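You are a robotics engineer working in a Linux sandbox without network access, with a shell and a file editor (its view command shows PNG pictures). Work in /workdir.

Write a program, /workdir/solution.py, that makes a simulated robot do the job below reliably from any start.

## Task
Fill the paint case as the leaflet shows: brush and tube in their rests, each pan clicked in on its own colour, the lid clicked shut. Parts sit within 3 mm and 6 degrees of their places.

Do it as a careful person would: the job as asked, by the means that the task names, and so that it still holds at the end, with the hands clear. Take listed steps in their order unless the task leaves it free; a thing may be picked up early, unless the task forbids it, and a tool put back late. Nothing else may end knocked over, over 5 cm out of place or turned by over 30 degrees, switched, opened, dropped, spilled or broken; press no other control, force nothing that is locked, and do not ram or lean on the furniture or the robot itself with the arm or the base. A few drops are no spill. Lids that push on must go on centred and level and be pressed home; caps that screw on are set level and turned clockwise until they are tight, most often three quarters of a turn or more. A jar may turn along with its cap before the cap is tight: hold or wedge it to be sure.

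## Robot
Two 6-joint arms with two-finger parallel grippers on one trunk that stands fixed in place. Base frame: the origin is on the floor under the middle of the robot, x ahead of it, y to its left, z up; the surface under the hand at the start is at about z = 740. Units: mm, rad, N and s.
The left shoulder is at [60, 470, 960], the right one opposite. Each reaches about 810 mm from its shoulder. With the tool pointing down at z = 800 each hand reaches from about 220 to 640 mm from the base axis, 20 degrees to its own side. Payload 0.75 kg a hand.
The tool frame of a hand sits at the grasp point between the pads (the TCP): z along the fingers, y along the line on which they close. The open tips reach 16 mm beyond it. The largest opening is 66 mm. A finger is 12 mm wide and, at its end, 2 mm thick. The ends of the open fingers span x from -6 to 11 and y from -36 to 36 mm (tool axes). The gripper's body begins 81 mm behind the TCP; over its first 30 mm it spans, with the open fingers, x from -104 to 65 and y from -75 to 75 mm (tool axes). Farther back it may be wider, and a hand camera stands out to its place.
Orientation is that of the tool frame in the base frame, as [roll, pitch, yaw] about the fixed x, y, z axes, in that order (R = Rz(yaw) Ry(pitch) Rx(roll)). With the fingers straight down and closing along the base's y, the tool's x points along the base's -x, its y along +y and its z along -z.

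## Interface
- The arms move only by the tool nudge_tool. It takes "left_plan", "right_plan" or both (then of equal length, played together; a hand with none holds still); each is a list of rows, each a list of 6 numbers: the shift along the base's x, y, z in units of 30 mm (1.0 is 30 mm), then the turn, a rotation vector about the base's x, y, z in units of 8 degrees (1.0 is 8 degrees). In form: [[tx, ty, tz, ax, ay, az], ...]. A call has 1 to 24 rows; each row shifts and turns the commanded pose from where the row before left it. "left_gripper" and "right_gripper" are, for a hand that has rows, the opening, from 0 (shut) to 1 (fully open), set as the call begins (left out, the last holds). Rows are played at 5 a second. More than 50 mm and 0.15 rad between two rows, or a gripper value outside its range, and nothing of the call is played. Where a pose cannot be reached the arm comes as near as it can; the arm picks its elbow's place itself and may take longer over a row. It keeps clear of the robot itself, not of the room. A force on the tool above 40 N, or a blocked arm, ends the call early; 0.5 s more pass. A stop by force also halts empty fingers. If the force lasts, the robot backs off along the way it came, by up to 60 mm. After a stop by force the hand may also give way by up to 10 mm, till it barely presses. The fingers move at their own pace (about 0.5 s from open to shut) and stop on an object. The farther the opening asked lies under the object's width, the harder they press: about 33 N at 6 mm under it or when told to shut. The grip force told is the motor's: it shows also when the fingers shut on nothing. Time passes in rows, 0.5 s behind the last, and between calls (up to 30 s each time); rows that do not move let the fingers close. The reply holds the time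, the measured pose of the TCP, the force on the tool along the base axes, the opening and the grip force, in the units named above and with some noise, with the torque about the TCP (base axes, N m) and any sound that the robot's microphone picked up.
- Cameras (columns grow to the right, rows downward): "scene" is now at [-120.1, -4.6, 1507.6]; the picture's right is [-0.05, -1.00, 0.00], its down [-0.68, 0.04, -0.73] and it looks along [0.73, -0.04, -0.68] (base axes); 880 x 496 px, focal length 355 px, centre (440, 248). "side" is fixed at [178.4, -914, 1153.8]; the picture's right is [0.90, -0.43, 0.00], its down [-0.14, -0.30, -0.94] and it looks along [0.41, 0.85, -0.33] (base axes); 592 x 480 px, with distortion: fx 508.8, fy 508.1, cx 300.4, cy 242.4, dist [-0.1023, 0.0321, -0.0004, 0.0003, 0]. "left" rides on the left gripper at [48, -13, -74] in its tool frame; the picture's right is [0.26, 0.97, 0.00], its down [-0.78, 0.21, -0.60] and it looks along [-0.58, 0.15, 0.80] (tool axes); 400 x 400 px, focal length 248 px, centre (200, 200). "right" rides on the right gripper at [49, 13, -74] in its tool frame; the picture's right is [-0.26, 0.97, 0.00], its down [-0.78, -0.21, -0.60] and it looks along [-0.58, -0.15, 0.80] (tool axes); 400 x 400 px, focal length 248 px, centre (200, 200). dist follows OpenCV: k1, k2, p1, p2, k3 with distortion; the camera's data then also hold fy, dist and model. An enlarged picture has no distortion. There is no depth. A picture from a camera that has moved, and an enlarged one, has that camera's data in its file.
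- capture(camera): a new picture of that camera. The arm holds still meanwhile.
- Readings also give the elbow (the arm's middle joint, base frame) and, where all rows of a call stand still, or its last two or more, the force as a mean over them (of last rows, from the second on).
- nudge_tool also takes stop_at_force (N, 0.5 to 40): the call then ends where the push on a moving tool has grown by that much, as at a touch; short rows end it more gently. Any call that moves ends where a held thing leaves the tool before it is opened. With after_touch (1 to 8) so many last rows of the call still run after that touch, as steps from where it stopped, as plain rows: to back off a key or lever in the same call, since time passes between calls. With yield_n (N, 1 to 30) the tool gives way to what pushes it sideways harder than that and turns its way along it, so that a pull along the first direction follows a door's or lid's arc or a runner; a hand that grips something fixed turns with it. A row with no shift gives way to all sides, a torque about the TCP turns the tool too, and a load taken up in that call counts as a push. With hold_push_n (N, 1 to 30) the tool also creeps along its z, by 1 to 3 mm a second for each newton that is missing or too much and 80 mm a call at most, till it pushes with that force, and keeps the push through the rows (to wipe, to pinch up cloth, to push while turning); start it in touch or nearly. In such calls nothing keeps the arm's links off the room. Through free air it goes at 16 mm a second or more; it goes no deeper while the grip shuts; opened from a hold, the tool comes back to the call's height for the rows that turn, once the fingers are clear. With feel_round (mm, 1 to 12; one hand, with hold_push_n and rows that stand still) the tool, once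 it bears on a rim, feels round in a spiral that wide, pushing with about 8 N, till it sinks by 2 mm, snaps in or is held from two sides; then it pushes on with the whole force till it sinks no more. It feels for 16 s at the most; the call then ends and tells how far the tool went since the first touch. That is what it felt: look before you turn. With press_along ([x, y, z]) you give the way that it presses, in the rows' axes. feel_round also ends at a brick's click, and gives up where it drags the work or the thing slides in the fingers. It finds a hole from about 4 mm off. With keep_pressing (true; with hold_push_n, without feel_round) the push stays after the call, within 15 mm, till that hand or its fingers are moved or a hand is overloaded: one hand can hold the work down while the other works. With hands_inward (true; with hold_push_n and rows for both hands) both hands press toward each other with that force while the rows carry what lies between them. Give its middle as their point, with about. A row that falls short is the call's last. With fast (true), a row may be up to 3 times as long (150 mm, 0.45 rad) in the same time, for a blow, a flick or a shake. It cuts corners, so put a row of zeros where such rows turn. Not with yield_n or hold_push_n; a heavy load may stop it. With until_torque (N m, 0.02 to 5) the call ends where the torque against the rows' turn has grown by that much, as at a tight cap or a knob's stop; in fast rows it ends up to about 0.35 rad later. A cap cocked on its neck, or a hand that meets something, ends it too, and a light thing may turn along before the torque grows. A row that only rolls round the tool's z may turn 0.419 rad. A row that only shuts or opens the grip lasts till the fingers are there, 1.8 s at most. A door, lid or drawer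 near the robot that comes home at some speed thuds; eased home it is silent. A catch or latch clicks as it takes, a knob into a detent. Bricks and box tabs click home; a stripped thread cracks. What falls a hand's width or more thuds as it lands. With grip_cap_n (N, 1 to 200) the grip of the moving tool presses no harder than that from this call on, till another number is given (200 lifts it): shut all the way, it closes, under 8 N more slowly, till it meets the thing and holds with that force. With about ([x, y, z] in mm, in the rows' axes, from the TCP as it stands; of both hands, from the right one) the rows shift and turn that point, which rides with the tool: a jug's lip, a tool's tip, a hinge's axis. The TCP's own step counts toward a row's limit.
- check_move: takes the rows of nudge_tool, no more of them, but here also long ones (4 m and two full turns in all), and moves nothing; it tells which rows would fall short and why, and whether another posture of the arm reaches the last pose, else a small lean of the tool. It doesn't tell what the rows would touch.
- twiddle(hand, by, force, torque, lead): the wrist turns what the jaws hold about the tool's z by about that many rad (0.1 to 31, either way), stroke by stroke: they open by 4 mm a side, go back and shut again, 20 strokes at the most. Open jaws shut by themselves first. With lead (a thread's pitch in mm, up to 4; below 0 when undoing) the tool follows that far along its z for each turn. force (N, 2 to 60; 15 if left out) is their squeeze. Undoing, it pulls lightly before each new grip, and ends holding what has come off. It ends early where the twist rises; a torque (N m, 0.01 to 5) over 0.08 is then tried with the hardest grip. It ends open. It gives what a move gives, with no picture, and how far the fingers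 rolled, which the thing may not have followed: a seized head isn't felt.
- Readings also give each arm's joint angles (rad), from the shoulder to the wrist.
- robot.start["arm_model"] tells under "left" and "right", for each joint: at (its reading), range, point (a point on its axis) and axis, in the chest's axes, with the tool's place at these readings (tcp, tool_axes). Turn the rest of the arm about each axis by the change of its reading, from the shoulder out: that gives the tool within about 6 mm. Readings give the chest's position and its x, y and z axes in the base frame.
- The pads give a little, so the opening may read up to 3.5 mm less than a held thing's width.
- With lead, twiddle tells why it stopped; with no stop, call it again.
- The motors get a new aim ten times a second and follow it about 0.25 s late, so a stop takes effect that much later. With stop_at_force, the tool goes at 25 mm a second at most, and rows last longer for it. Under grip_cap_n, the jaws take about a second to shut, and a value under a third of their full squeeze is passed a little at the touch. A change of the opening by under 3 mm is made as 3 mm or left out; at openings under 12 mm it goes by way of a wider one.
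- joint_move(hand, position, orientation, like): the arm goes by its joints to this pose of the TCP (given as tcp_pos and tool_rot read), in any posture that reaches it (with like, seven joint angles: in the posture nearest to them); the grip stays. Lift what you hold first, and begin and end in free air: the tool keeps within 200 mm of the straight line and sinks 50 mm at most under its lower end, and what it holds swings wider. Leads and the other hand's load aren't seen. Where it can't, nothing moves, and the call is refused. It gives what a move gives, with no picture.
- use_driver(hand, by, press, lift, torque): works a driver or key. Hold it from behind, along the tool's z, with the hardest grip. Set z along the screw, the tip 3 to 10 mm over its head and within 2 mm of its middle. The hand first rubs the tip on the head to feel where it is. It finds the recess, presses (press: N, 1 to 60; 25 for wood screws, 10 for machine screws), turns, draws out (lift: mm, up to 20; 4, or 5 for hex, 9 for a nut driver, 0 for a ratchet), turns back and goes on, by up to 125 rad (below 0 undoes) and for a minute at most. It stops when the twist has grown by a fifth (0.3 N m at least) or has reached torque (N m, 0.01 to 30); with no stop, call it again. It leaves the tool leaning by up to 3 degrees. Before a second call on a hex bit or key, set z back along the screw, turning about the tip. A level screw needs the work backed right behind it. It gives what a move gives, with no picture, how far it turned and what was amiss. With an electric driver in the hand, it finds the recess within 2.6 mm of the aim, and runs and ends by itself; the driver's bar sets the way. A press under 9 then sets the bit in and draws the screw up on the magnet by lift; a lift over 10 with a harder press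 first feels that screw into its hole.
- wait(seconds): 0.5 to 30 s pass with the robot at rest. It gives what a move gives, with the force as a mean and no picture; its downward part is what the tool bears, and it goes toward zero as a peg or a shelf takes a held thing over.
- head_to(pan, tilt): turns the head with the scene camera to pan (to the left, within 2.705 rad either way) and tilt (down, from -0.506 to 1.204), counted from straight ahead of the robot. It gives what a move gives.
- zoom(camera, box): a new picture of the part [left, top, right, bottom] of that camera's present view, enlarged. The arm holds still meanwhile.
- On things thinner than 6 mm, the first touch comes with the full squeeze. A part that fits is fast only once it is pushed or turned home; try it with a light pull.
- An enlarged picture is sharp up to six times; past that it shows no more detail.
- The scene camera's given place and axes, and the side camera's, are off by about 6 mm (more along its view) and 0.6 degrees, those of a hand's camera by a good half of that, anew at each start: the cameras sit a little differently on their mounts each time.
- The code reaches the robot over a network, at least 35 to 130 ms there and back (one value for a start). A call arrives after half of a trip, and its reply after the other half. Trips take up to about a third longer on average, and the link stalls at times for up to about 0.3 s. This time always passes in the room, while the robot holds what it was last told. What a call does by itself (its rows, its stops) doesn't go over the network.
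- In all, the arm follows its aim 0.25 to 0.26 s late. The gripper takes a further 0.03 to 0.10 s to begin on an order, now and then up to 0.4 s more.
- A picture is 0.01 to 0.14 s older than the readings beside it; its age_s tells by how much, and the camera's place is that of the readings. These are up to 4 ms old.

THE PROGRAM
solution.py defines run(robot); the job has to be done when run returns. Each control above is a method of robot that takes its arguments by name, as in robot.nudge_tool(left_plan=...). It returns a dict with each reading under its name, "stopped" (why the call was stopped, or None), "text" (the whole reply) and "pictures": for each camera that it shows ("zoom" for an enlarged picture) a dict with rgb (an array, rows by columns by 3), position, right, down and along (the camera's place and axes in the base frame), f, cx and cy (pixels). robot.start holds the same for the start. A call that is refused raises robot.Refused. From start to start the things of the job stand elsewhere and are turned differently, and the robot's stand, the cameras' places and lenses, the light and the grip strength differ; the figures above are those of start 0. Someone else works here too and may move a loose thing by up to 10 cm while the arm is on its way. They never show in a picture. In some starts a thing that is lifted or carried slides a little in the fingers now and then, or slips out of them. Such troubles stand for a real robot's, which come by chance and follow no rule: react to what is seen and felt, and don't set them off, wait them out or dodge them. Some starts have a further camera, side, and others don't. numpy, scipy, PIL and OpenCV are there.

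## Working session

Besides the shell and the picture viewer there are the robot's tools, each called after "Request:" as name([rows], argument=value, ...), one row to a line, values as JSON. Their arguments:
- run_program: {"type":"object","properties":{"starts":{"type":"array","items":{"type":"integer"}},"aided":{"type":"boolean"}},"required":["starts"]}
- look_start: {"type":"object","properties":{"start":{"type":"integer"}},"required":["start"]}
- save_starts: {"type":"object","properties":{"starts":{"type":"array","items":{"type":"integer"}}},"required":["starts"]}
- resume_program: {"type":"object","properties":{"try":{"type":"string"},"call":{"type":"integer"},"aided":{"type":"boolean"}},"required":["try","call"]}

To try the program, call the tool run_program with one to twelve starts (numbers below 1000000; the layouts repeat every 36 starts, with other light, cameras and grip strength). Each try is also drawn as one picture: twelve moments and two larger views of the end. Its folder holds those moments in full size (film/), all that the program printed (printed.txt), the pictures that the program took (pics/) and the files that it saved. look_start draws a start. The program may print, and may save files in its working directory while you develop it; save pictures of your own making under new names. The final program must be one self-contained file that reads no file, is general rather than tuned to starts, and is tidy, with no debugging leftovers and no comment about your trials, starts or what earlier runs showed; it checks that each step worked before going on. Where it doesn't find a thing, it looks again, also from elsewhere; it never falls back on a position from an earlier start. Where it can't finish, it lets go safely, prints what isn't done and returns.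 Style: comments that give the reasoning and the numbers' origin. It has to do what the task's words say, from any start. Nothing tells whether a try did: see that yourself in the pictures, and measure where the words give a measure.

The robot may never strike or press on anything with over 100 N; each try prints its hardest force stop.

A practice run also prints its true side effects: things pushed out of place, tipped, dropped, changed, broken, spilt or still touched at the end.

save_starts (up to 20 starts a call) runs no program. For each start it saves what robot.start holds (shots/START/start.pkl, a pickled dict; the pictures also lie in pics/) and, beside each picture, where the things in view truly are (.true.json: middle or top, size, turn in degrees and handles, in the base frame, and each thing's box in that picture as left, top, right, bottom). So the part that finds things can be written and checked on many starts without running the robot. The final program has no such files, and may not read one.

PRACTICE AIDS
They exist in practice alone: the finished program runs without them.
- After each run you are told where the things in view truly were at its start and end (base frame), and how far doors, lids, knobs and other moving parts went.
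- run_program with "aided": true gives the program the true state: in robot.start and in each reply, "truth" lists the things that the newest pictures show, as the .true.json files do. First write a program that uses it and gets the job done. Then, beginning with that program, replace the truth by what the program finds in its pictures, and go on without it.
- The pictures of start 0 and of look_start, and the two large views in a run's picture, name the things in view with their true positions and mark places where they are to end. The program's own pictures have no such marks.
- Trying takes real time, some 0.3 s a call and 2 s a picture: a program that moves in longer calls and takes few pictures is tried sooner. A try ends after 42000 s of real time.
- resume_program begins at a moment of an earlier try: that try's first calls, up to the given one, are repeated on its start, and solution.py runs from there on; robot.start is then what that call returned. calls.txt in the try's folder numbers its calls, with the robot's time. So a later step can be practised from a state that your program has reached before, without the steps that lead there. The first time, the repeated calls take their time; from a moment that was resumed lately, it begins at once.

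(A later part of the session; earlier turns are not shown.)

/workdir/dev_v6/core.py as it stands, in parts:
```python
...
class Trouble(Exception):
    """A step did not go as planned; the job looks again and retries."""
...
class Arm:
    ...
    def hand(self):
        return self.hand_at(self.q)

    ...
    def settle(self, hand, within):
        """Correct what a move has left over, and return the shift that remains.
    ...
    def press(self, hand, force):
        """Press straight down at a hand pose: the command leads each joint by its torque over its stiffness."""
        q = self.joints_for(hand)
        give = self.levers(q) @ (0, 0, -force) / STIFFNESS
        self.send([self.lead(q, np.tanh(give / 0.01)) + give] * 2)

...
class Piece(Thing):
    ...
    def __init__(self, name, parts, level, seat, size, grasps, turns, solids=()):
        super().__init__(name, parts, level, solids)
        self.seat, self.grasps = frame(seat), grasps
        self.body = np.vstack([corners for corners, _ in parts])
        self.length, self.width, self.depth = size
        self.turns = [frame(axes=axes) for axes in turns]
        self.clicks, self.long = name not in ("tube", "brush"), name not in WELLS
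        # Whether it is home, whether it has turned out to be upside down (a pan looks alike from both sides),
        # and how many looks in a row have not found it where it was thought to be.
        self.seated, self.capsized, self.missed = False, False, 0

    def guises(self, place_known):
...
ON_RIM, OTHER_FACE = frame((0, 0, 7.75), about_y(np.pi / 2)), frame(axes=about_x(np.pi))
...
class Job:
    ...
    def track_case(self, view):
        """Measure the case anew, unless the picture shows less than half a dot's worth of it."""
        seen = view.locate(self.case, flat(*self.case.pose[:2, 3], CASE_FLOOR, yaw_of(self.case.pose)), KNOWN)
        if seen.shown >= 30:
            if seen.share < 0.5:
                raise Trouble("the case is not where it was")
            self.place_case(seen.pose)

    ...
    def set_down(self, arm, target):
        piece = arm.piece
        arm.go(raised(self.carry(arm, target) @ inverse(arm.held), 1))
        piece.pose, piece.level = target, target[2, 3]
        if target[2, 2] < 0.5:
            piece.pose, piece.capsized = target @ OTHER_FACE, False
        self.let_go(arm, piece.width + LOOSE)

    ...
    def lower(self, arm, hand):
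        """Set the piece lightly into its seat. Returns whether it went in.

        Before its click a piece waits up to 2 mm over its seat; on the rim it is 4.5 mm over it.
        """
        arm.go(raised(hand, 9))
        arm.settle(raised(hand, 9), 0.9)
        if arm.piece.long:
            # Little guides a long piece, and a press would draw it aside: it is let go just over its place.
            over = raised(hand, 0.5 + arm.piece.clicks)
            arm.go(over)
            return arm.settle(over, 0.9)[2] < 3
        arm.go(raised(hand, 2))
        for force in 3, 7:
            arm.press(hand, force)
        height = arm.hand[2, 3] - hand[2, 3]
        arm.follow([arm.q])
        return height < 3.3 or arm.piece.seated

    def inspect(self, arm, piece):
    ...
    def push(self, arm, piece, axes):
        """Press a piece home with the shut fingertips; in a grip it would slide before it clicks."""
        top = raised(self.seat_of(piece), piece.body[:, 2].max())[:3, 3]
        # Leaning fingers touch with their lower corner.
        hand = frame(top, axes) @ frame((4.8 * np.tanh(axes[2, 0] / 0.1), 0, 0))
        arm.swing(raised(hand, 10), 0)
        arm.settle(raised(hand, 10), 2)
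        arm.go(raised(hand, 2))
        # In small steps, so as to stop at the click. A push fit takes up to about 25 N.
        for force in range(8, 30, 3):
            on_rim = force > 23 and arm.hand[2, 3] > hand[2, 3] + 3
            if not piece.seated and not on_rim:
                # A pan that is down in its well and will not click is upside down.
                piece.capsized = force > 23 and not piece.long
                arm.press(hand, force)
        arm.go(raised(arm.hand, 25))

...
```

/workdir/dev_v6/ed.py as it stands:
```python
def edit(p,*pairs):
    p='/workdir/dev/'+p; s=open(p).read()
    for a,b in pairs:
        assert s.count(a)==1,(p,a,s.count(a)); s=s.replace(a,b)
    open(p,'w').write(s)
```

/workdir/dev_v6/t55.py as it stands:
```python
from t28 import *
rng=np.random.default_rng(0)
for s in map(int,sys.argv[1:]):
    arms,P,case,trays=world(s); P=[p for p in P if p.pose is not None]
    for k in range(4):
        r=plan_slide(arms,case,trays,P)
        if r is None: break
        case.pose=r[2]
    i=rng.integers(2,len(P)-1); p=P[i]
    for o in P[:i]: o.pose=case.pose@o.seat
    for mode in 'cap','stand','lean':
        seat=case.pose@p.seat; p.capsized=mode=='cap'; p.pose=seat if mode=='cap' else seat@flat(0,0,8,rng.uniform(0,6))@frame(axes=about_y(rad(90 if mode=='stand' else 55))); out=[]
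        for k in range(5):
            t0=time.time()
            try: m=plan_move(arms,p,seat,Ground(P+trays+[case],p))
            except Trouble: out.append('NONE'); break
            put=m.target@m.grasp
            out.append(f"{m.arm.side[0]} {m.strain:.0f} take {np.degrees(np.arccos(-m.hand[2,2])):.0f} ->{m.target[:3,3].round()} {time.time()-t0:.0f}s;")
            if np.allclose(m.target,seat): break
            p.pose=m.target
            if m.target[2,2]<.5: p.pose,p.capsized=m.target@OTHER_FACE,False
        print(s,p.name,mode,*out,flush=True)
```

```bash
cd /workdir/runs; cat 02[5-9]_start*/log.txt 030*/log.txt | grep -c "locate case"; grep -H "locate case KNOWN share 0.[0-5]" 02[5-9]_start*/log.txt 030*/log.txt | sed 's/.log.txt//; s/locate case KNOWN//' | cut -c1-150 | sort -k3,3 | awk '{print}' | head -50
```

```text
2203
027_start61:25   share 0.00 n 0 moved [-0.5  0.9 -0.1] [-0.   0.  -0.8] at [550.6 -52.1 745.9] 26.7 true ([490.0, -34.0, 747.0], 27.0, 0)
028_start64:25   share 0.00 n 0 moved [12.6  0.8  0.5] [ 0.  -0.  -1.5] at [584.7 -29.1 746.5] 23.6 true ([569.0, 33.0, 747.0], 30.0, 0)
029_start71:26   share 0.00 n 0 moved [ 4.4  8.8 -0.1] [-0.  -0.  -3.2] at [532.4 -36.5 745.9] 62.0 true ([448.0, -24.0, 747.0], 62.0, 0)
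030_start76:25   share 0.00 n 0 moved [-3.9  5.6  0. ] [0.  0.  3.2] at [477.2 -46.  746. ] -175.2 true ([456.0, -109.0, 748.0], -163.0, 0)
030_start73:29   share 0.03 n 5 moved [-5.1 13.7 -0.3] [ 0.  -0.  -1.9] at [523.9  98.9 745.7] -16.0 true ([471.0, 118.0, 747.0], -13.0, 0)
027_start67:33   share 0.05 n 11 moved [ 0.3 -0.8 -0.9] [-0.  -0.   0.8] at [376.3 -30.8 745.1] -0.3 true ([310.0, -37.0, 747.0], 1.0, 0)
030_start75:25   share 0.05 n 10 moved [-3.  -1.2  0. ] [-0.  -0.   4.4] at [ 478.  -104.9  746. ] 161.6 true ([430.0, -42.0, 747.0], 161.0, 0)
030_start74:38   share 0.07 n 13 moved [4.4 2.2 1.1] [-0.  -0.1  5.8] at [380.5 -52.1 747.1] 2.2 true ([321.0, -50.0, 747.0], -4.0, 0)
030_start76:646   share 0.40 n 83 moved [2.4 4.8 2.5] [0.1 0.1 2.6] at [388.2   6.8 748.5] -169.7 true ([388.0, 7.0, 757.0], -173.0, 1)
030_start73:512   share 0.43 n 37 moved [-0.2  1.2  0.2] [-0.2 -0.1 -0.6] at [353.9   5.7 746.2] 75.2 true ([358.0, 6.0, 747.0], 75.0, 0)
030_start73:531   share 0.53 n 47 moved [0.9 0.7 0.4] [-0.1  0.   0. ] at [354.    6.  746.4] 75.1 true ([358.0, 6.0, 747.0], 75.0, 0)
030_start80:440   share 0.56 n 57 moved [-0.4  1.4 -0.2] [-0.2 -0.2 -0.3] at [363.4  12.3 745.8] 65.0 true ([364.0, 16.0, 747.0], 65.0, 0)
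030_start81:380   share 0.56 n 47 moved [-0.8 -0.   0.8] [-0.  -0.1  0.2] at [375.9  -9.9 746.8] 14.5 true ([379.0, -12.0, 747.0], 15.0, 0)
025_start11:471   share 0.59 n 155 moved [ 0.5 -0.2 -0.2] [-0.3 -0.1  0.4] at [373.3 -15.7 747.2] 24.8 true ([371.0, -22.0, 747.0], 24.0, 0)
027_start61:456   share 0.59 n 62 moved [-0.5 -0.7 -0.5] [-0.  -0.   0.3] at [372.4 -18.  745.8] 37.7 true ([377.0, -22.0, 747.0], 37.0, 0)
```

```bash
cd /workdir/runs; cat 02[5679]_start*/log.txt 030*/log.txt | grep -v "locate case" | grep -c "locate .* \(LYING\|KNOWN\|ENDWISE\)"; grep -H "locate .* \(LYING\|KNOWN\|ENDWISE\) share 0.[0-5]" 02[567]_start*/log.txt 030*/log.txt | grep -v "locate case\|locate lid" | sed 's/.log.txt//; s/locate//; s/moved.*at//' | cut -c1-150 | sort -k5,5 | head -50
```

```text
1653
026_start38:307   teal LYING share 0.00 n 0  [425. 255. 751.] -49.8 true ([445.0, 188.0, 751.0], 87.0, 0)
027_start63:122   red LYING share 0.00 n 0  [455.6 264.2 751.1] -50.2 true ([546.0, 283.0, 751.0], 6.0, 0)
027_start64:262   pink LYING share 0.00 n 0  [654.4 265.7 751.2] -53.0 true ([673.0, 219.0, 751.0], -2.0, 0)
030_start81:146   orange LYING share 0.00 n 0  [ 555.3 -294.2  750.8] -97.5 true ([606.0, -323.0, 751.0], -124.0, 0)
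025_start11:57   tube ENDWISE share 0.01 n 1  [565.9 151.4 751.8] 73.7 true ([595.0, 148.0, 751.0], 40.0, 97)
030_start76:428   grey LYING share 0.33 n 29  [ 290.4 -155.8  755.3] -5.4 true ([289.0, -162.0, 755.0], 94.0, 90)
030_start76:454   grey LYING share 0.40 n 33  [ 291.7 -159.1  753.1] 153.2 true ([289.0, -162.0, 755.0], 94.0, 90)
030_start76:518   grey LYING share 0.49 n 46  [ 289.8 -154.2  755.7] 178.7 true ([288.0, -161.0, 755.0], -1.0, 90)
026_start41:445   grey LYING share 0.58 n 50  [325.2  17.  759. ] -163.1 true ([326.0, 18.0, 756.0], 111.0, 14)
```

```bash
cd /workdir/dev; python - <<'E'
from ed import edit
edit('p2_vision.py',('''        # Whether it is home, whether it has turned out to be upside down (a pan looks alike from both sides),
        # and how many looks in a row have not found it where it was thought to be.
        self.seated, self.capsized, self.missed = False, False, 0
''','''        # Whether it is home, how much speaks for its being upside down, and how many looks in a row have not
        # found it where it was thought to be.
        self.seated, self.refusals, self.missed = False, 0, 0

    @property
    def capsized(self):
        """A pan looks alike from both sides, but upside down it refuses to click."""
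        return not self.long and self.refusals >= 2
'''))
edit('p5_job.py',("piece.pose, piece.capsized = target @ OTHER_FACE, False","piece.pose, piece.refusals = target @ OTHER_FACE, 0"),
("            return arm.settle(over, 0.9)[2] < 3\n","            return arm.settle(over, 0.9)[2] < 3 or arm.piece.seated\n"),
('''                # A pan that is down in its well and will not click is upside down.
                piece.capsized = force > 23 and not piece.long
                arm.press(hand, force)
''','''                arm.press(hand, force)
        if not piece.seated:
            # A pan that stands high may only be wedged; from one that is right down, one refusal is enough.
            piece.refusals += 1 if arm.hand[2, 3] > hand[2, 3] + 1.3 else 2
'''),
("            if seen.share < 0.5:\n                raise Trouble(\"the case","            if seen.share < 0.3:\n                raise Trouble(\"the case"))
E
sed -i 's/p.capsized=mode==.cap./p.refusals=2*(mode=="cap")/; s/p.pose,p.capsized=m.target@OTHER_FACE,False/p.pose,p.refusals=m.target@OTHER_FACE,0/' t55.py
sh build.sh; grep -n "capsized\|refusals" core.py; python -m pyflakes core.py 2>/dev/null; awk 'length>120' core.py | head; cp core.py ../solution.py
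```

```text
431:        self.seated, self.refusals, self.missed = False, 0, 0
434:    def capsized(self):
436:        return not self.long and self.refusals >= 2
922:        yield move._replace(strain=move.strain + 1000 * piece.capsized)
937:    if piece.capsized or not piece.long and piece.pose[2, 2] < np.cos(rad(35)):
1304:            piece.pose, piece.refusals = target @ OTHER_FACE, 0
1364:            piece.refusals += 1 if arm.hand[2, 3] > hand[2, 3] + 1.3 else 2
```

Request:
run_program(starts=[119,120,121,122,123,124,125,126,127,128])

```text
start 119: the program ran to its end; ended at 990 s after 550 calls; force stops 0; side effects: none; picture: runs/031_start119/film.png
truly, at the start (base frame, mm): paint case middle [543.0, -24.0, 747.0], turned -5.0 degrees; short brush middle [647.0, 285.0, 754.0], turned -94.0 degrees; paint tube middle [565.0, 143.0, 751.0], turned 73.0 degrees; teal paint pan middle [450.0, 327.0, 751.0], turned 86.0 degrees; red paint pan middle [445.0, 252.0, 751.0], turned 86.0 degrees; black paint pan middle [440.0, 177.0, 751.0], turned 86.0 degrees; yellow paint pan middle [514.0, 323.0, 751.0], turned 86.0 degrees; purple paint pan middle [566.0, 213.0, 751.0], turned 89.0 degrees; white paint pan middle [505.0, 173.0, 751.0], turned 86.0 degrees; green paint pan middle [579.0, 319.0, 751.0], turned 86.0 degrees; pink paint pan middle [564.0, 266.0, 751.0], turned 14.0 degrees; blue paint pan middle [427.0, -273.0, 751.0], turned 90.0 degrees; brown paint pan middle [493.0, -273.0, 751.0], turned 90.0 degrees; orange paint pan middle [545.0, -299.0, 751.0], turned -90.0 degrees; grey paint pan middle [612.0, -299.0, 751.0], turned 18.0 degrees; case lid middle [526.0, -410.0, 762.0], turned 0.0 degrees
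truly, at the end (base frame, mm): paint case middle [371.0, -27.0, 747.0], turned 26.0 degrees; short brush middle [335.0, -44.0, 755.0], turned 26.0 degrees; paint tube middle [446.0, 10.0, 755.0], turned 26.0 degrees; teal paint pan middle [301.0, -101.0, 753.0], turned -3.0 degrees; red paint pan middle [338.0, -3.0, 753.0], turned 60.0 degrees; black paint pan middle [404.0, -51.0, 753.0], turned 101.0 degrees; yellow paint pan middle [270.0, -36.0, 753.0], turned 98.0 degrees; purple paint pan middle [406.0, 31.0, 753.0], turned 104.0 degrees; white paint pan middle [472.0, -17.0, 753.0], turned 108.0 degrees; green paint pan middle [335.0, -84.0, 753.0], turned 41.0 degrees; pink paint pan middle [372.0, 14.0, 753.0], turned 15.0 degrees; blue paint pan middle [440.0, 47.0, 753.0], turned 92.0 degrees; brown paint pan middle [370.0, -67.0, 753.0], turned 125.0 degrees; orange paint pan middle [304.0, -19.0, 753.0], turned -68.0 degrees; grey paint pan middle [438.0, -34.0, 753.0], turned 48.0 degrees; case lid middle [371.0, -27.0, 765.0], turned 26.0 degrees
Setback: the case is not where it was.
The case is filled and shut.

start 120: the program ran to its end; ended at 833 s after 465 calls; force stops 0; side effects: none; picture: runs/031_start120/film.png
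truly, at the start (base frame, mm): paint case middle [519.0, -116.0, 747.0], turned 6.0 degrees; short brush middle [650.0, 296.0, 754.0], turned -90.0 degrees; paint tube middle [582.0, 179.0, 751.0], turned 7.0 degrees; teal paint pan middle [450.0, 325.0, 751.0], turned 90.0 degrees; red paint pan middle [447.0, 238.0, 751.0], turned -127.0 degrees; black paint pan middle [450.0, 175.0, 751.0], turned 90.0 degrees; yellow paint pan middle [515.0, 325.0, 751.0], turned 90.0 degrees; purple paint pan middle [515.0, 278.0, 751.0], turned -63.0 degrees; white paint pan middle [515.0, 175.0, 751.0], turned 90.0 degrees; green paint pan middle [580.0, 325.0, 751.0], turned 90.0 degrees; pink paint pan middle [580.0, 250.0, 751.0], turned 90.0 degrees; blue paint pan middle [455.0, -279.0, 751.0], turned 92.0 degrees; brown paint pan middle [537.0, -313.0, 751.0], turned -32.0 degrees; orange paint pan middle [586.0, -275.0, 751.0], turned 92.0 degrees; grey paint pan middle [652.0, -272.0, 751.0], turned 92.0 degrees; case lid middle [559.0, -413.0, 762.0], turned 2.0 degrees
truly, at the end (base frame, mm): paint case middle [319.0, 20.0, 747.0], turned -84.0 degrees; short brush middle [314.0, 59.0, 755.0], turned -84.0 degrees; paint tube middle [327.0, -63.0, 755.0], turned -84.0 degrees; teal paint pan middle [273.0, 110.0, 753.0], turned 49.0 degrees; red paint pan middle [352.0, 42.0, 753.0], turned -144.0 degrees; black paint pan middle [285.0, -3.0, 753.0], turned 45.0 degrees; yellow paint pan middle [344.0, 118.0, 753.0], turned 80.0 degrees; purple paint pan middle [360.0, -33.0, 753.0], turned -97.0 degrees; white paint pan middle [293.0, -79.0, 753.0], turned 58.0 degrees; green paint pan middle [277.0, 73.0, 753.0], turned 41.0 degrees; pink paint pan middle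 [356.0, 5.0, 753.0], turned 52.0 degrees; blue paint pan middle [364.0, -71.0, 753.0], turned 107.0 degrees; brown paint pan middle [281.0, 35.0, 753.0], turned 47.0 degrees; orange paint pan middle [348.0, 80.0, 753.0], turned 132.0 degrees; grey paint pan middle [289.0, -41.0, 753.0], turned 150.0 degrees; case lid middle [319.0, 20.0, 765.0], turned 96.0 degrees
The case is filled and shut.

start 121: the program ran to its end; ended at 923 s after 501 calls; force stops 0; side effects: none; picture: runs/031_start121/film.png
truly, at the start (base frame, mm): paint case middle [597.0, 47.0, 747.0], turned 28.0 degrees; short brush middle [693.0, 398.0, 754.0], turned -94.0 degrees; paint tube middle [683.0, 267.0, 754.0], turned -94.0 degrees; teal paint pan middle [495.0, 441.0, 751.0], turned 86.0 degrees; red paint pan middle [490.0, 366.0, 751.0], turned 86.0 degrees; black paint pan middle [485.0, 291.0, 751.0], turned 86.0 degrees; yellow paint pan middle [560.0, 436.0, 751.0], turned 86.0 degrees; purple paint pan middle [581.0, 339.0, 751.0], turned -141.0 degrees; white paint pan middle [549.0, 286.0, 751.0], turned 86.0 degrees; green paint pan middle [625.0, 431.0, 751.0], turned 86.0 degrees; pink paint pan middle [620.0, 253.0, 751.0], turned -159.0 degrees; blue paint pan middle [496.0, -178.0, 751.0], turned 90.0 degrees; brown paint pan middle [562.0, -178.0, 751.0], turned 90.0 degrees; orange paint pan middle [628.0, -178.0, 751.0], turned 90.0 degrees; grey paint pan middle [694.0, -178.0, 751.0], turned 90.0 degrees; case lid middle [593.0, -292.0, 762.0], turned -174.0 degrees
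truly, at the end (base frame, mm): paint case middle [335.0, 19.0, 747.0], turned 86.0 degrees; short brush middle [332.0, -19.0, 755.0], turned 86.0 degrees; paint tube middle [341.0, 102.0, 755.0], turned 86.0 degrees; teal paint pan middle [364.0, -78.0, 753.0], turned 20.0 degrees; red paint pan middle [298.0, 3.0, 753.0], turned 32.0 degrees; black paint pan middle [372.0, 35.0, 753.0], turned 61.0 degrees; yellow paint pan middle [292.0, -73.0, 753.0], turned 13.0 degrees; purple paint pan middle [303.0, 78.0, 753.0], turned -178.0 degrees; white paint pan middle [377.0, 111.0, 753.0], turned 35.0 degrees; green paint pan middle [367.0, -40.0, 753.0], turned 39.0 degrees; pink paint pan middle [300.0, 41.0, 753.0], turned 164.0 degrees; blue paint pan middle [306.0, 116.0, 753.0], turned 120.0 degrees; brown paint pan middle [369.0, -3.0, 753.0], turned 131.0 degrees; orange paint pan middle [295.0, -35.0, 753.0], turned 137.0 degrees; grey paint pan middle [375.0, 73.0, 753.0], turned 158.0 degrees; case lid middle [335.0, 19.0, 765.0], turned -94.0 degrees
The case is filled and shut.

start 122: the program ran to its end; ended at 876 s after 483 calls; force stops 0; side effects: none; picture: runs/031_start122/film.png
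truly, at the start (base frame, mm): paint case middle [570.0, -67.0, 747.0], turned -72.0 degrees; short brush middle [637.0, 286.0, 754.0], turned -96.0 degrees; paint tube middle [563.0, 246.0, 751.0], turned 173.0 degrees; teal paint pan middle [441.0, 335.0, 751.0], turned 84.0 degrees; red paint pan middle [433.0, 260.0, 751.0], turned 84.0 degrees; black paint pan middle [426.0, 186.0, 751.0], turned 84.0 degrees; yellow paint pan middle [505.0, 328.0, 751.0], turned 84.0 degrees; purple paint pan middle [498.0, 254.0, 751.0], turned 84.0 degrees; white paint pan middle [490.0, 179.0, 751.0], turned 84.0 degrees; green paint pan middle [570.0, 322.0, 751.0], turned 84.0 degrees; pink paint pan middle [553.0, 149.0, 751.0], turned -48.0 degrees; blue paint pan middle [446.0, -278.0, 751.0], turned 90.0 degrees; brown paint pan middle [512.0, -278.0, 751.0], turned 90.0 degrees; orange paint pan middle [580.0, -310.0, 751.0], turned 46.0 degrees; grey paint pan middle [644.0, -278.0, 751.0], turned 90.0 degrees; case lid middle [545.0, -415.0, 762.0], turned 0.0 degrees
truly, at the end (base frame, mm): paint case middle [376.0, -9.0, 747.0], turned 17.0 degrees; short brush middle [338.0, -21.0, 755.0], turned 17.0 degrees; paint tube middle [454.0, 15.0, 755.0], turned 17.0 degrees; teal paint pan middle [296.0, -72.0, 753.0], turned 81.0 degrees; red paint pan middle [347.0, 20.0, 753.0], turned 66.0 degrees; black paint pan middle [405.0, -38.0, 753.0], turned 94.0 degrees; yellow paint pan middle [275.0, -3.0, 753.0], turned 86.0 degrees; purple paint pan middle [420.0, 42.0, 753.0], turned 90.0 degrees; white paint pan middle [478.0, -15.0, 753.0], turned 97.0 degrees; green paint pan middle [333.0, -60.0, 753.0], turned 41.0 degrees; pink paint pan middle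 [383.0, 31.0, 753.0], turned -48.0 degrees; blue paint pan middle [456.0, 54.0, 753.0], turned 84.0 degrees; brown paint pan middle [369.0, -49.0, 753.0], turned 126.0 degrees; orange paint pan middle [311.0, 8.0, 753.0], turned 82.0 degrees; grey paint pan middle [441.0, -26.0, 753.0], turned 116.0 degrees; case lid middle [376.0, -9.0, 765.0], turned 17.0 degrees
The case is filled and shut.

start 123: the program ran to its end; ended at 877 s after 472 calls; force stops 0; side effects: none; picture: runs/031_start123/film.png
truly, at the start (base frame, mm): paint case middle [490.0, -27.0, 747.0], turned -167.0 degrees; short brush middle [638.0, 311.0, 754.0], turned -97.0 degrees; paint tube middle [621.0, 181.0, 754.0], turned -97.0 degrees; teal paint pan middle [443.0, 366.0, 751.0], turned 83.0 degrees; red paint pan middle [518.0, 229.0, 751.0], turned 44.0 degrees; black paint pan middle [436.0, 196.0, 751.0], turned 130.0 degrees; yellow paint pan middle [508.0, 358.0, 751.0], turned 83.0 degrees; purple paint pan middle [498.0, 283.0, 751.0], turned 83.0 degrees; white paint pan middle [573.0, 218.0, 751.0], turned 149.0 degrees; green paint pan middle [572.0, 349.0, 751.0], turned 83.0 degrees; pink paint pan middle [562.0, 275.0, 751.0], turned 83.0 degrees; blue paint pan middle [446.0, -278.0, 751.0], turned 90.0 degrees; brown paint pan middle [512.0, -278.0, 751.0], turned 90.0 degrees; orange paint pan middle [562.0, -274.0, 751.0], turned 153.0 degrees; grey paint pan middle [644.0, -278.0, 751.0], turned 90.0 degrees; case lid middle [545.0, -415.0, 762.0], turned 0.0 degrees
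truly, at the end (base frame, mm): paint case middle [389.0, -3.0, 747.0], turned -148.0 degrees; short brush middle [422.0, 18.0, 755.0], turned -148.0 degrees; paint tube middle [318.0, -47.0, 755.0], turned -148.0 degrees; teal paint pan middle [450.0, 78.0, 753.0], turned 80.0 degrees; red paint pan middle [424.0, -23.0, 753.0], turned 10.0 degrees; black paint pan middle [354.0, 18.0, 753.0], turned 59.0 degrees; yellow paint pan middle [488.0, 17.0, 753.0], turned 51.0 degrees; purple paint pan middle [360.0, -63.0, 753.0], turned 7.0 degrees; white paint pan middle [289.0, -23.0, 753.0], turned 71.0 degrees; green paint pan middle [418.0, 58.0, 753.0], turned 52.0 degrees; pink paint pan middle [392.0, -43.0, 753.0], turned 99.0 degrees; blue paint pan middle [327.0, -84.0, 753.0], turned 135.0 degrees; brown paint pan middle [386.0, 38.0, 753.0], turned 124.0 degrees; orange paint pan middle [456.0, -3.0, 753.0], turned -178.0 degrees; grey paint pan middle [321.0, -2.0, 753.0], turned 131.0 degrees; case lid middle [389.0, -3.0, 765.0], turned 32.0 degrees
The case is filled and shut.

start 124: the program ran to its end; ended at 1032 s after 544 calls; force stops 0; side effects: none; picture: runs/031_start124/film.png
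truly, at the start (base frame, mm): paint case middle [523.0, 4.0, 747.0], turned 10.0 degrees; short brush middle [650.0, 396.0, 754.0], turned -90.0 degrees; paint tube middle [632.0, 224.0, 751.0], turned -1.0 degrees; teal paint pan middle [450.0, 425.0, 751.0], turned 90.0 degrees; red paint pan middle [453.0, 333.0, 751.0], turned 20.0 degrees; black paint pan middle [464.0, 280.0, 751.0], turned 90.0 degrees; yellow paint pan middle [515.0, 425.0, 751.0], turned 90.0 degrees; purple paint pan middle [520.0, 317.0, 751.0], turned -93.0 degrees; white paint pan middle [518.0, 246.0, 751.0], turned 118.0 degrees; green paint pan middle [580.0, 425.0, 751.0], turned 90.0 degrees; pink paint pan middle [519.0, 368.0, 751.0], turned 65.0 degrees; blue paint pan middle [445.0, -166.0, 751.0], turned 90.0 degrees; brown paint pan middle [511.0, -166.0, 751.0], turned 90.0 degrees; orange paint pan middle [592.0, -183.0, 751.0], turned -100.0 degrees; grey paint pan middle [643.0, -165.0, 751.0], turned 90.0 degrees; case lid middle [545.0, -303.0, 762.0], turned 0.0 degrees
truly, at the end (base frame, mm): paint case middle [339.0, 4.0, 747.0], turned 80.0 degrees; short brush middle [333.0, -34.0, 755.0], turned 80.0 degrees; paint tube middle [354.0, 86.0, 755.0], turned 80.0 degrees; teal paint pan middle [358.0, -96.0, 753.0], turned 21.0 degrees; red paint pan middle [300.0, -8.0, 753.0], turned -19.0 degrees; black paint pan middle [378.0, 16.0, 753.0], turned 59.0 degrees; yellow paint pan middle [287.0, -83.0, 753.0], turned 16.0 degrees; purple paint pan middle [314.0, 66.0, 753.0], turned -134.0 degrees; white paint pan middle [392.0, 91.0, 753.0], turned 89.0 degrees; green paint pan middle [365.0, -59.0, 753.0], turned -43.0 degrees; pink paint pan middle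 [307.0, 29.0, 753.0], turned 5.0 degrees; blue paint pan middle [321.0, 104.0, 753.0], turned 120.0 degrees; brown paint pan middle [371.0, -21.0, 753.0], turned 112.0 degrees; orange paint pan middle [294.0, -46.0, 753.0], turned -54.0 degrees; grey paint pan middle [385.0, 53.0, 753.0], turned 121.0 degrees; case lid middle [339.0, 4.0, 765.0], turned 80.0 degrees
Setback: something is in the fingers' way.
Setback: the fingers missed the green.
The case is filled and shut.

start 125: the program ran to its end; ended at 881 s after 459 calls; force stops 0; side effects: none; picture: runs/031_start125/film.png
truly, at the start (base frame, mm): paint case middle [546.0, -8.0, 747.0], turned 103.0 degrees; short brush middle [650.0, 346.0, 754.0], turned -90.0 degrees; paint tube middle [595.0, 235.0, 751.0], turned -67.0 degrees; teal paint pan middle [450.0, 375.0, 751.0], turned 90.0 degrees; red paint pan middle [521.0, 321.0, 751.0], turned 38.0 degrees; black paint pan middle [445.0, 206.0, 751.0], turned -35.0 degrees; yellow paint pan middle [515.0, 375.0, 751.0], turned 90.0 degrees; purple paint pan middle [500.0, 271.0, 751.0], turned -83.0 degrees; white paint pan middle [547.0, 212.0, 751.0], turned 9.0 degrees; green paint pan middle [580.0, 375.0, 751.0], turned 90.0 degrees; pink paint pan middle [458.0, 328.0, 751.0], turned 22.0 degrees; blue paint pan middle [446.0, -228.0, 751.0], turned 90.0 degrees; brown paint pan middle [512.0, -228.0, 751.0], turned 90.0 degrees; orange paint pan middle [565.0, -240.0, 751.0], turned 69.0 degrees; grey paint pan middle [644.0, -228.0, 751.0], turned 90.0 degrees; case lid middle [545.0, -365.0, 762.0], turned 0.0 degrees
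truly, at the end (base frame, mm): paint case middle [341.0, 16.0, 747.0], turned 84.0 degrees; short brush middle [337.0, -22.0, 755.0], turned 84.0 degrees; paint tube middle [350.0, 98.0, 755.0], turned 84.0 degrees; teal paint pan middle [366.0, -82.0, 753.0], turned 51.0 degrees; red paint pan middle [303.0, 1.0, 753.0], turned -11.0 degrees; black paint pan middle [379.0, 31.0, 753.0], turned -52.0 degrees; yellow paint pan middle [295.0, -74.0, 753.0], turned 24.0 degrees; purple paint pan middle [312.0, 77.0, 753.0], turned -116.0 degrees; white paint pan middle [387.0, 107.0, 753.0], turned -23.0 degrees; green paint pan middle [371.0, -45.0, 753.0], turned 39.0 degrees; pink paint pan middle [307.0, 39.0, 753.0], turned -25.0 degrees; blue paint pan middle [316.0, 114.0, 753.0], turned 135.0 degrees; brown paint pan middle [375.0, -7.0, 753.0], turned 152.0 degrees; orange paint pan middle [299.0, -37.0, 753.0], turned 113.0 degrees; grey paint pan middle [383.0, 69.0, 753.0], turned 117.0 degrees; case lid middle [341.0, 16.0, 765.0], turned 84.0 degrees
Setback: the case is not where it was.
The case is filled and shut.

start 126: the program ran to its end; ended at 902 s after 510 calls; force stops 0; side effects: none; picture: runs/031_start126/film.png
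truly, at the start (base frame, mm): paint case middle [575.0, -50.0, 747.0], turned -82.0 degrees; short brush middle [640.0, 291.0, 754.0], turned -91.0 degrees; paint tube middle [637.0, 160.0, 754.0], turned -91.0 degrees; teal paint pan middle [441.0, 324.0, 751.0], turned 89.0 degrees; red paint pan middle [426.0, 221.0, 751.0], turned 116.0 degrees; black paint pan middle [448.0, 154.0, 751.0], turned -173.0 degrees; yellow paint pan middle [506.0, 323.0, 751.0], turned 89.0 degrees; purple paint pan middle [520.0, 253.0, 751.0], turned -161.0 degrees; white paint pan middle [556.0, 182.0, 751.0], turned 117.0 degrees; green paint pan middle [571.0, 322.0, 751.0], turned 89.0 degrees; pink paint pan middle [569.0, 247.0, 751.0], turned 89.0 degrees; blue paint pan middle [447.0, -271.0, 751.0], turned 91.0 degrees; brown paint pan middle [501.0, -263.0, 751.0], turned 28.0 degrees; orange paint pan middle [571.0, -292.0, 751.0], turned 111.0 degrees; grey paint pan middle [645.0, -268.0, 751.0], turned 91.0 degrees; case lid middle [548.0, -406.0, 762.0], turned 1.0 degrees
truly, at the end (base frame, mm): paint case middle [337.0, -30.0, 747.0], turned -104.0 degrees; short brush middle [347.0, 9.0, 755.0], turned -104.0 degrees; paint tube middle [317.0, -110.0, 755.0], turned -104.0 degrees; teal paint pan middle [325.0, 71.0, 753.0], turned 44.0 degrees; red paint pan middle [376.0, -20.0, 753.0], turned 81.0 degrees; black paint pan middle [298.0, -40.0, 753.0], turned 147.0 degrees; yellow paint pan middle [395.0, 54.0, 753.0], turned 62.0 degrees; purple paint pan middle [358.0, -94.0, 753.0], turned 158.0 degrees; white paint pan middle [279.0, -114.0, 753.0], turned 60.0 degrees; green paint pan middle [316.0, 34.0, 753.0], turned 47.0 degrees; pink paint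 pan middle [367.0, -57.0, 753.0], turned 49.0 degrees; blue paint pan middle [349.0, -131.0, 753.0], turned 108.0 degrees; brown paint pan middle [307.0, -3.0, 753.0], turned 89.0 degrees; orange paint pan middle [386.0, 17.0, 753.0], turned 151.0 degrees; grey paint pan middle [288.0, -77.0, 753.0], turned 146.0 degrees; case lid middle [337.0, -30.0, 765.0], turned 76.0 degrees
Setback: the hands' views of the case do not agree.
The case is filled and shut.

start 127: the program ran to its end; ended at 856 s after 470 calls; force stops 0; side effects: none; picture: runs/031_start127/film.png
truly, at the start (base frame, mm): paint case middle [514.0, -35.0, 747.0], turned -92.0 degrees; short brush middle [630.0, 301.0, 754.0], turned -93.0 degrees; paint tube middle [566.0, 150.0, 751.0], turned -18.0 degrees; teal paint pan middle [431.0, 339.0, 751.0], turned 87.0 degrees; red paint pan middle [415.0, 162.0, 751.0], turned -69.0 degrees; black paint pan middle [569.0, 205.0, 751.0], turned -143.0 degrees; yellow paint pan middle [496.0, 336.0, 751.0], turned 87.0 degrees; purple paint pan middle [463.0, 287.0, 751.0], turned -178.0 degrees; white paint pan middle [443.0, 215.0, 751.0], turned 90.0 degrees; green paint pan middle [561.0, 333.0, 751.0], turned 87.0 degrees; pink paint pan middle [558.0, 258.0, 751.0], turned 87.0 degrees; blue paint pan middle [452.0, -255.0, 751.0], turned 89.0 degrees; brown paint pan middle [510.0, -283.0, 751.0], turned 165.0 degrees; orange paint pan middle [584.0, -258.0, 751.0], turned 89.0 degrees; grey paint pan middle [650.0, -259.0, 751.0], turned 89.0 degrees; case lid middle [549.0, -394.0, 762.0], turned -1.0 degrees
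truly, at the end (base frame, mm): paint case middle [391.0, 5.0, 747.0], turned -162.0 degrees; short brush middle [428.0, 17.0, 755.0], turned -162.0 degrees; paint tube middle [312.0, -22.0, 755.0], turned -162.0 degrees; teal paint pan middle [470.0, 69.0, 753.0], turned 89.0 degrees; red paint pan middle [421.0, -23.0, 753.0], turned -77.0 degrees; black paint pan middle [362.0, 33.0, 753.0], turned -148.0 degrees; yellow paint pan middle [493.0, 1.0, 753.0], turned 39.0 degrees; purple paint pan middle [349.0, -47.0, 753.0], turned 172.0 degrees; white paint pan middle [290.0, 9.0, 753.0], turned 107.0 degrees; green paint pan middle [434.0, 57.0, 753.0], turned 52.0 degrees; pink paint pan middle [385.0, -35.0, 753.0], turned 88.0 degrees; blue paint pan middle [313.0, -59.0, 753.0], turned 127.0 degrees; brown paint pan middle [398.0, 45.0, 753.0], turned -161.0 degrees; orange paint pan middle [457.0, -11.0, 753.0], turned 116.0 degrees; grey paint pan middle [326.0, 21.0, 753.0], turned 129.0 degrees; case lid middle [391.0, 5.0, 765.0], turned 19.0 degrees
The case is filled and shut.

start 128: the program ran to its end; ended at 915 s after 490 calls; force stops 0; side effects: none; picture: runs/031_start128/film.png
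truly, at the start (base frame, mm): paint case middle [547.0, -85.0, 747.0], turned 28.0 degrees; short brush middle [641.0, 250.0, 754.0], turned -89.0 degrees; paint tube middle [568.0, 102.0, 751.0], turned 112.0 degrees; teal paint pan middle [441.0, 274.0, 751.0], turned 91.0 degrees; red paint pan middle [477.0, 180.0, 751.0], turned 6.0 degrees; black paint pan middle [444.0, 124.0, 751.0], turned 91.0 degrees; yellow paint pan middle [506.0, 276.0, 751.0], turned 91.0 degrees; purple paint pan middle [516.0, 229.0, 751.0], turned -170.0 degrees; white paint pan middle [531.0, 165.0, 751.0], turned -177.0 degrees; green paint pan middle [571.0, 277.0, 751.0], turned 91.0 degrees; pink paint pan middle [585.0, 216.0, 751.0], turned 114.0 degrees; blue paint pan middle [446.0, -328.0, 751.0], turned 90.0 degrees; brown paint pan middle [512.0, -328.0, 751.0], turned 90.0 degrees; orange paint pan middle [588.0, -369.0, 751.0], turned -87.0 degrees; grey paint pan middle [644.0, -328.0, 751.0], turned 90.0 degrees; case lid middle [545.0, -465.0, 762.0], turned 0.0 degrees
truly, at the end (base frame, mm): paint case middle [329.0, 0.0, 747.0], turned -72.0 degrees; short brush middle [316.0, 39.0, 755.0], turned -72.0 degrees; paint tube middle [354.0, -78.0, 755.0], turned -72.0 degrees; teal paint pan middle [265.0, 80.0, 753.0], turned 64.0 degrees; red paint pan middle [357.0, 30.0, 753.0], turned -1.0 degrees; black paint pan middle [300.0, -29.0, 753.0], turned 38.0 degrees; yellow paint pan middle [333.0, 102.0, 753.0], turned 60.0 degrees; purple paint pan middle [381.0, -42.0, 753.0], turned 163.0 degrees; white paint pan middle [324.0, -101.0, 753.0], turned 146.0 degrees; green paint pan middle [277.0, 43.0, 753.0], turned 19.0 degrees; pink paint pan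 middle [369.0, -6.0, 753.0], turned 87.0 degrees; blue paint pan middle [393.0, -79.0, 753.0], turned 130.0 degrees; brown paint pan middle [289.0, 7.0, 753.0], turned 155.0 degrees; orange paint pan middle [345.0, 66.0, 753.0], turned -77.0 degrees; grey paint pan middle [312.0, -65.0, 753.0], turned 137.0 degrees; case lid middle [329.0, 0.0, 765.0], turned 108.0 degrees
Setback: the case is not where it was.
The case is filled and shut.
```

```bash
cd /workdir/runs; rm -rf ../dev_v7; mkdir ../dev_v7; cp ../dev/*.py ../dev_v7/; ls 031_start124 031_start124/film; ls 031_start124/pics | head -5; cat 031_start124/printed.txt; head -3 031_start124/calls.txt | cut -c1-300; du -sh . ; df -h . | tail -1
```

```text
031_start124:
calls.txt
film
film.png
pics
printed.txt
solution.py

031_start124/film:
00_0s.png
01_52s.png
02_80s.png
03_128s.png
04_185s.png
05_265s.png
06_333s.png
07_459s.png
08_568s.png
09_777s.png
10_909s.png
11_1032s.png
000_left.json
000_left.png
000_right.json
000_right.png
000_scene.json
Setback: something is in the fingers' way.
Setback: the fingers missed the green.
The case is filled and shut.
1 1.5 s joint_move
2 3.6 s joint_move
3 4.8 s head_to
5.1G	.
/dev/vda        252G  7.2G   74G   9% /
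```

View /workdir/runs/031_start124/film.png

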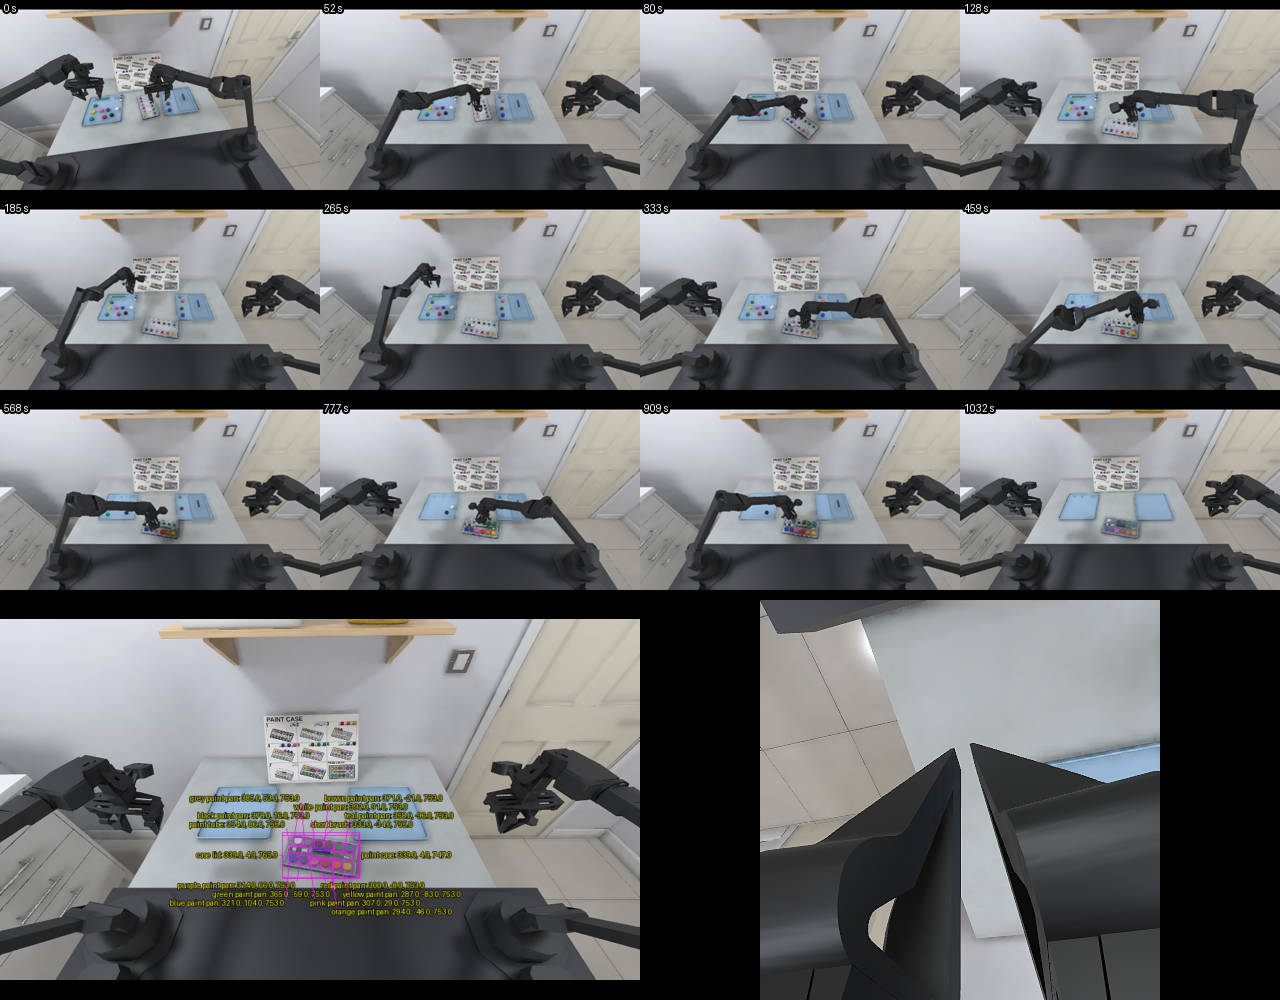

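```bash
cd /workdir/dev; cat > chk.py <<'E'
"""rows: start, case x y yaw, brush x y yaw, tube x y yaw, then optionally teal x y, blue x y"""
import sys,numpy as np
for l in sys.stdin:
    v=list(map(float,l.split()))
    if not v: continue
    c=np.array(v[1:3]); a=np.radians(v[3]); R=np.array([[np.cos(a),np.sin(a)],[-np.sin(a),np.cos(a)]])
    d=lambda p,s:np.linalg.norm(R@(np.array(p)-c)-s)
    print(int(v[0]),f"brush {d(v[4:6],(-39,0)):.1f} mm {v[6]-v[3]:.0f} deg, tube {d(v[7:9],(83.3,0)):.1f} mm {v[9]-v[3]:.0f} deg",*([f"teal {d(v[10:12],(-95,-36)):.1f} blue {d(v[12:14],(95,36)):.1f}"] if len(v)>10 else []))
E
python chk.py <<'E'
119 371 -27 26 335 -44 26 446 10 26 301 -101 440 47
120 319 20 -84 314 59 -84 327 -63 -84 273 110 364 -71
121 335 19 86 332 -19 86 341 102 86 364 -78 306 116
122 376 -9 17 338 -21 17 454 15 17 296 -72 456 54
123 389 -3 -148 422 18 -148 318 -47 -148 450 78 327 -84
124 339 4 80 333 -34 80 354 86 80 358 -96 321 104
125 341 16 84 337 -22 84 350 98 84 366 -82 316 114
126 337 -30 -104 347 9 -104 317 -110 -104 325 71 349 -131
127 391 5 -162 428 17 -162 312 -22 -162 470 69 313 -59
128 329 0 -72 316 39 -72 354 -78 -72 265 80 393 -79
E
```

```text
119 brush 1.0 mm 0 deg, tube 0.5 mm 0 deg teal 0.4 blue 0.6
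120 brush 0.9 mm 0 deg, tube 0.7 mm 0 deg teal 0.8 blue 0.8
121 brush 0.9 mm 0 deg, tube 0.2 mm 0 deg teal 0.4 blue 0.4
122 brush 0.9 mm 0 deg, tube 1.7 mm 0 deg teal 0.9 blue 0.9
123 brush 0.3 mm 0 deg, tube 0.4 mm 0 deg teal 0.5 blue 0.5
124 brush 0.9 mm 0 deg, tube 0.5 mm 0 deg teal 0.2 blue 1.0
125 brush 0.8 mm 0 deg, tube 0.9 mm 0 deg teal 0.9 blue 0.9
126 brush 1.3 mm 0 deg, tube 0.8 mm 0 deg teal 0.1 blue 0.1
127 brush 0.1 mm 0 deg, tube 1.3 mm 0 deg teal 0.5 blue 1.3
128 brush 2.1 mm 0 deg, tube 1.4 mm 0 deg teal 0.9 blue 0.5
```

```bash
cd /workdir/runs; awk '{print $2,$4}' 031_start124/calls.txt | head -0; ls 031_start124/pics | grep -c png; grep -c . 031_start124/calls.txt; sed -n '300,360p' 031_start124/calls.txt | awk '{printf "%s:%s ",$1,$4}'; echo; ls 031_start124/pics | grep png | tr '\n' ' '
```

```text
92
544
300:nudge_tool 301:nudge_tool 302:nudge_tool 303:capture 304:nudge_tool 305:nudge_tool 306:nudge_tool 307:nudge_tool 308:nudge_tool 309:nudge_tool 310:nudge_tool 311:capture 312:nudge_tool 313:nudge_tool 314:nudge_tool 315:nudge_tool 316:nudge_tool 317:nudge_tool 318:nudge_tool 319:nudge_tool 320:capture 321:nudge_tool 322:nudge_tool 323:nudge_tool 324:nudge_tool 325:nudge_tool 326:nudge_tool 327:joint_move 328:zoom 329:zoom 330:nudge_tool 331:capture 332:nudge_tool 333:nudge_tool 334:nudge_tool 335:nudge_tool 336:nudge_tool 337:capture 338:nudge_tool 339:nudge_tool 340:nudge_tool 341:nudge_tool 342:nudge_tool 343:nudge_tool 344:nudge_tool 345:capture 346:nudge_tool 347:nudge_tool 348:nudge_tool 349:nudge_tool 350:nudge_tool 351:nudge_tool 352:nudge_tool 353:nudge_tool 354:capture 355:nudge_tool 356:nudge_tool 357:nudge_tool 358:nudge_tool 359:nudge_tool 360:capture 
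000_left.png 000_right.png 000_scene.png 000_side.png 004_scene.png 005_zoom.png 006_zoom.png 007_left.png 008_right.png 011_left.png 013_left.png 016_left.png 021_right.png 023_right.png 026_right.png 032_left.png 043_left.png 046_left.png 055_left.png 059_zoom.png 060_zoom.png 063_left.png 065_left.png 068_left.png 073_right.png 075_right.png 078_right.png 083_left.png 087_left.png 096_left.png 099_left.png 115_zoom.png 116_zoom.png 119_left.png 122_left.png 130_left.png 139_left.png 142_left.png 145_left.png 153_left.png 167_left.png 172_right.png 175_right.png 183_right.png 197_right.png 202_left.png 208_left.png 217_left.png 227_left.png 237_left.png 247_left.png 260_right.png 266_right.png 275_right.png 283_right.png 290_right.png 302_right.png 312_left.png 319_left.png 328_left.png 336_left.png 343_left.png 351_left.png 361_left.png 369_zoom.png 370_zoom.png 372_left.png 379_left.png 387_left.png 397_left.png 403_left.png 414_left.png 426_right.png 432_right.png 446_right.png 457_right.png 464_right.png 476_right.png 487_left.png 493_left.png 502_left.png 512_left.png 520_left.png 529_left.png 535_left.png 548_left.png 558_left.png 560_left.png 564_right.png 566_right.png 572_right.png 582_right.png 
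```

```bash
cd /workdir && cmp solution.py dev/core.py && echo same && wc solution.py && grep -n "open(\|import \|truth\|pickle\|imwrite\|\.save" solution.py; cat dev/chk.py
```

```text
same
 1464  9277 72870 solution.py
1:import re
2:from collections import namedtuple
4:import cv2
5:import numpy as np
6:from scipy.optimize import least_squares
7:from scipy.spatial.transform import Rotation
"""rows: start, case x y yaw, brush x y yaw, tube x y yaw, then optionally teal x y, blue x y"""
import sys,numpy as np
for l in sys.stdin:
    v=list(map(float,l.split()))
    if not v: continue
    c=np.array(v[1:3]); a=np.radians(v[3]); R=np.array([[np.cos(a),np.sin(a)],[-np.sin(a),np.cos(a)]])
    d=lambda p,s:np.linalg.norm(R@(np.array(p)-c)-s)
    print(int(v[0]),f"brush {d(v[4:6],(-39,0)):.1f} mm {v[6]-v[3]:.0f} deg, tube {d(v[7:9],(83.3,0)):.1f} mm {v[9]-v[3]:.0f} deg",*([f"teal {d(v[10:12],(-95,-36)):.1f} blue {d(v[12:14],(95,36)):.1f}"] if len(v)>10 else []))
```

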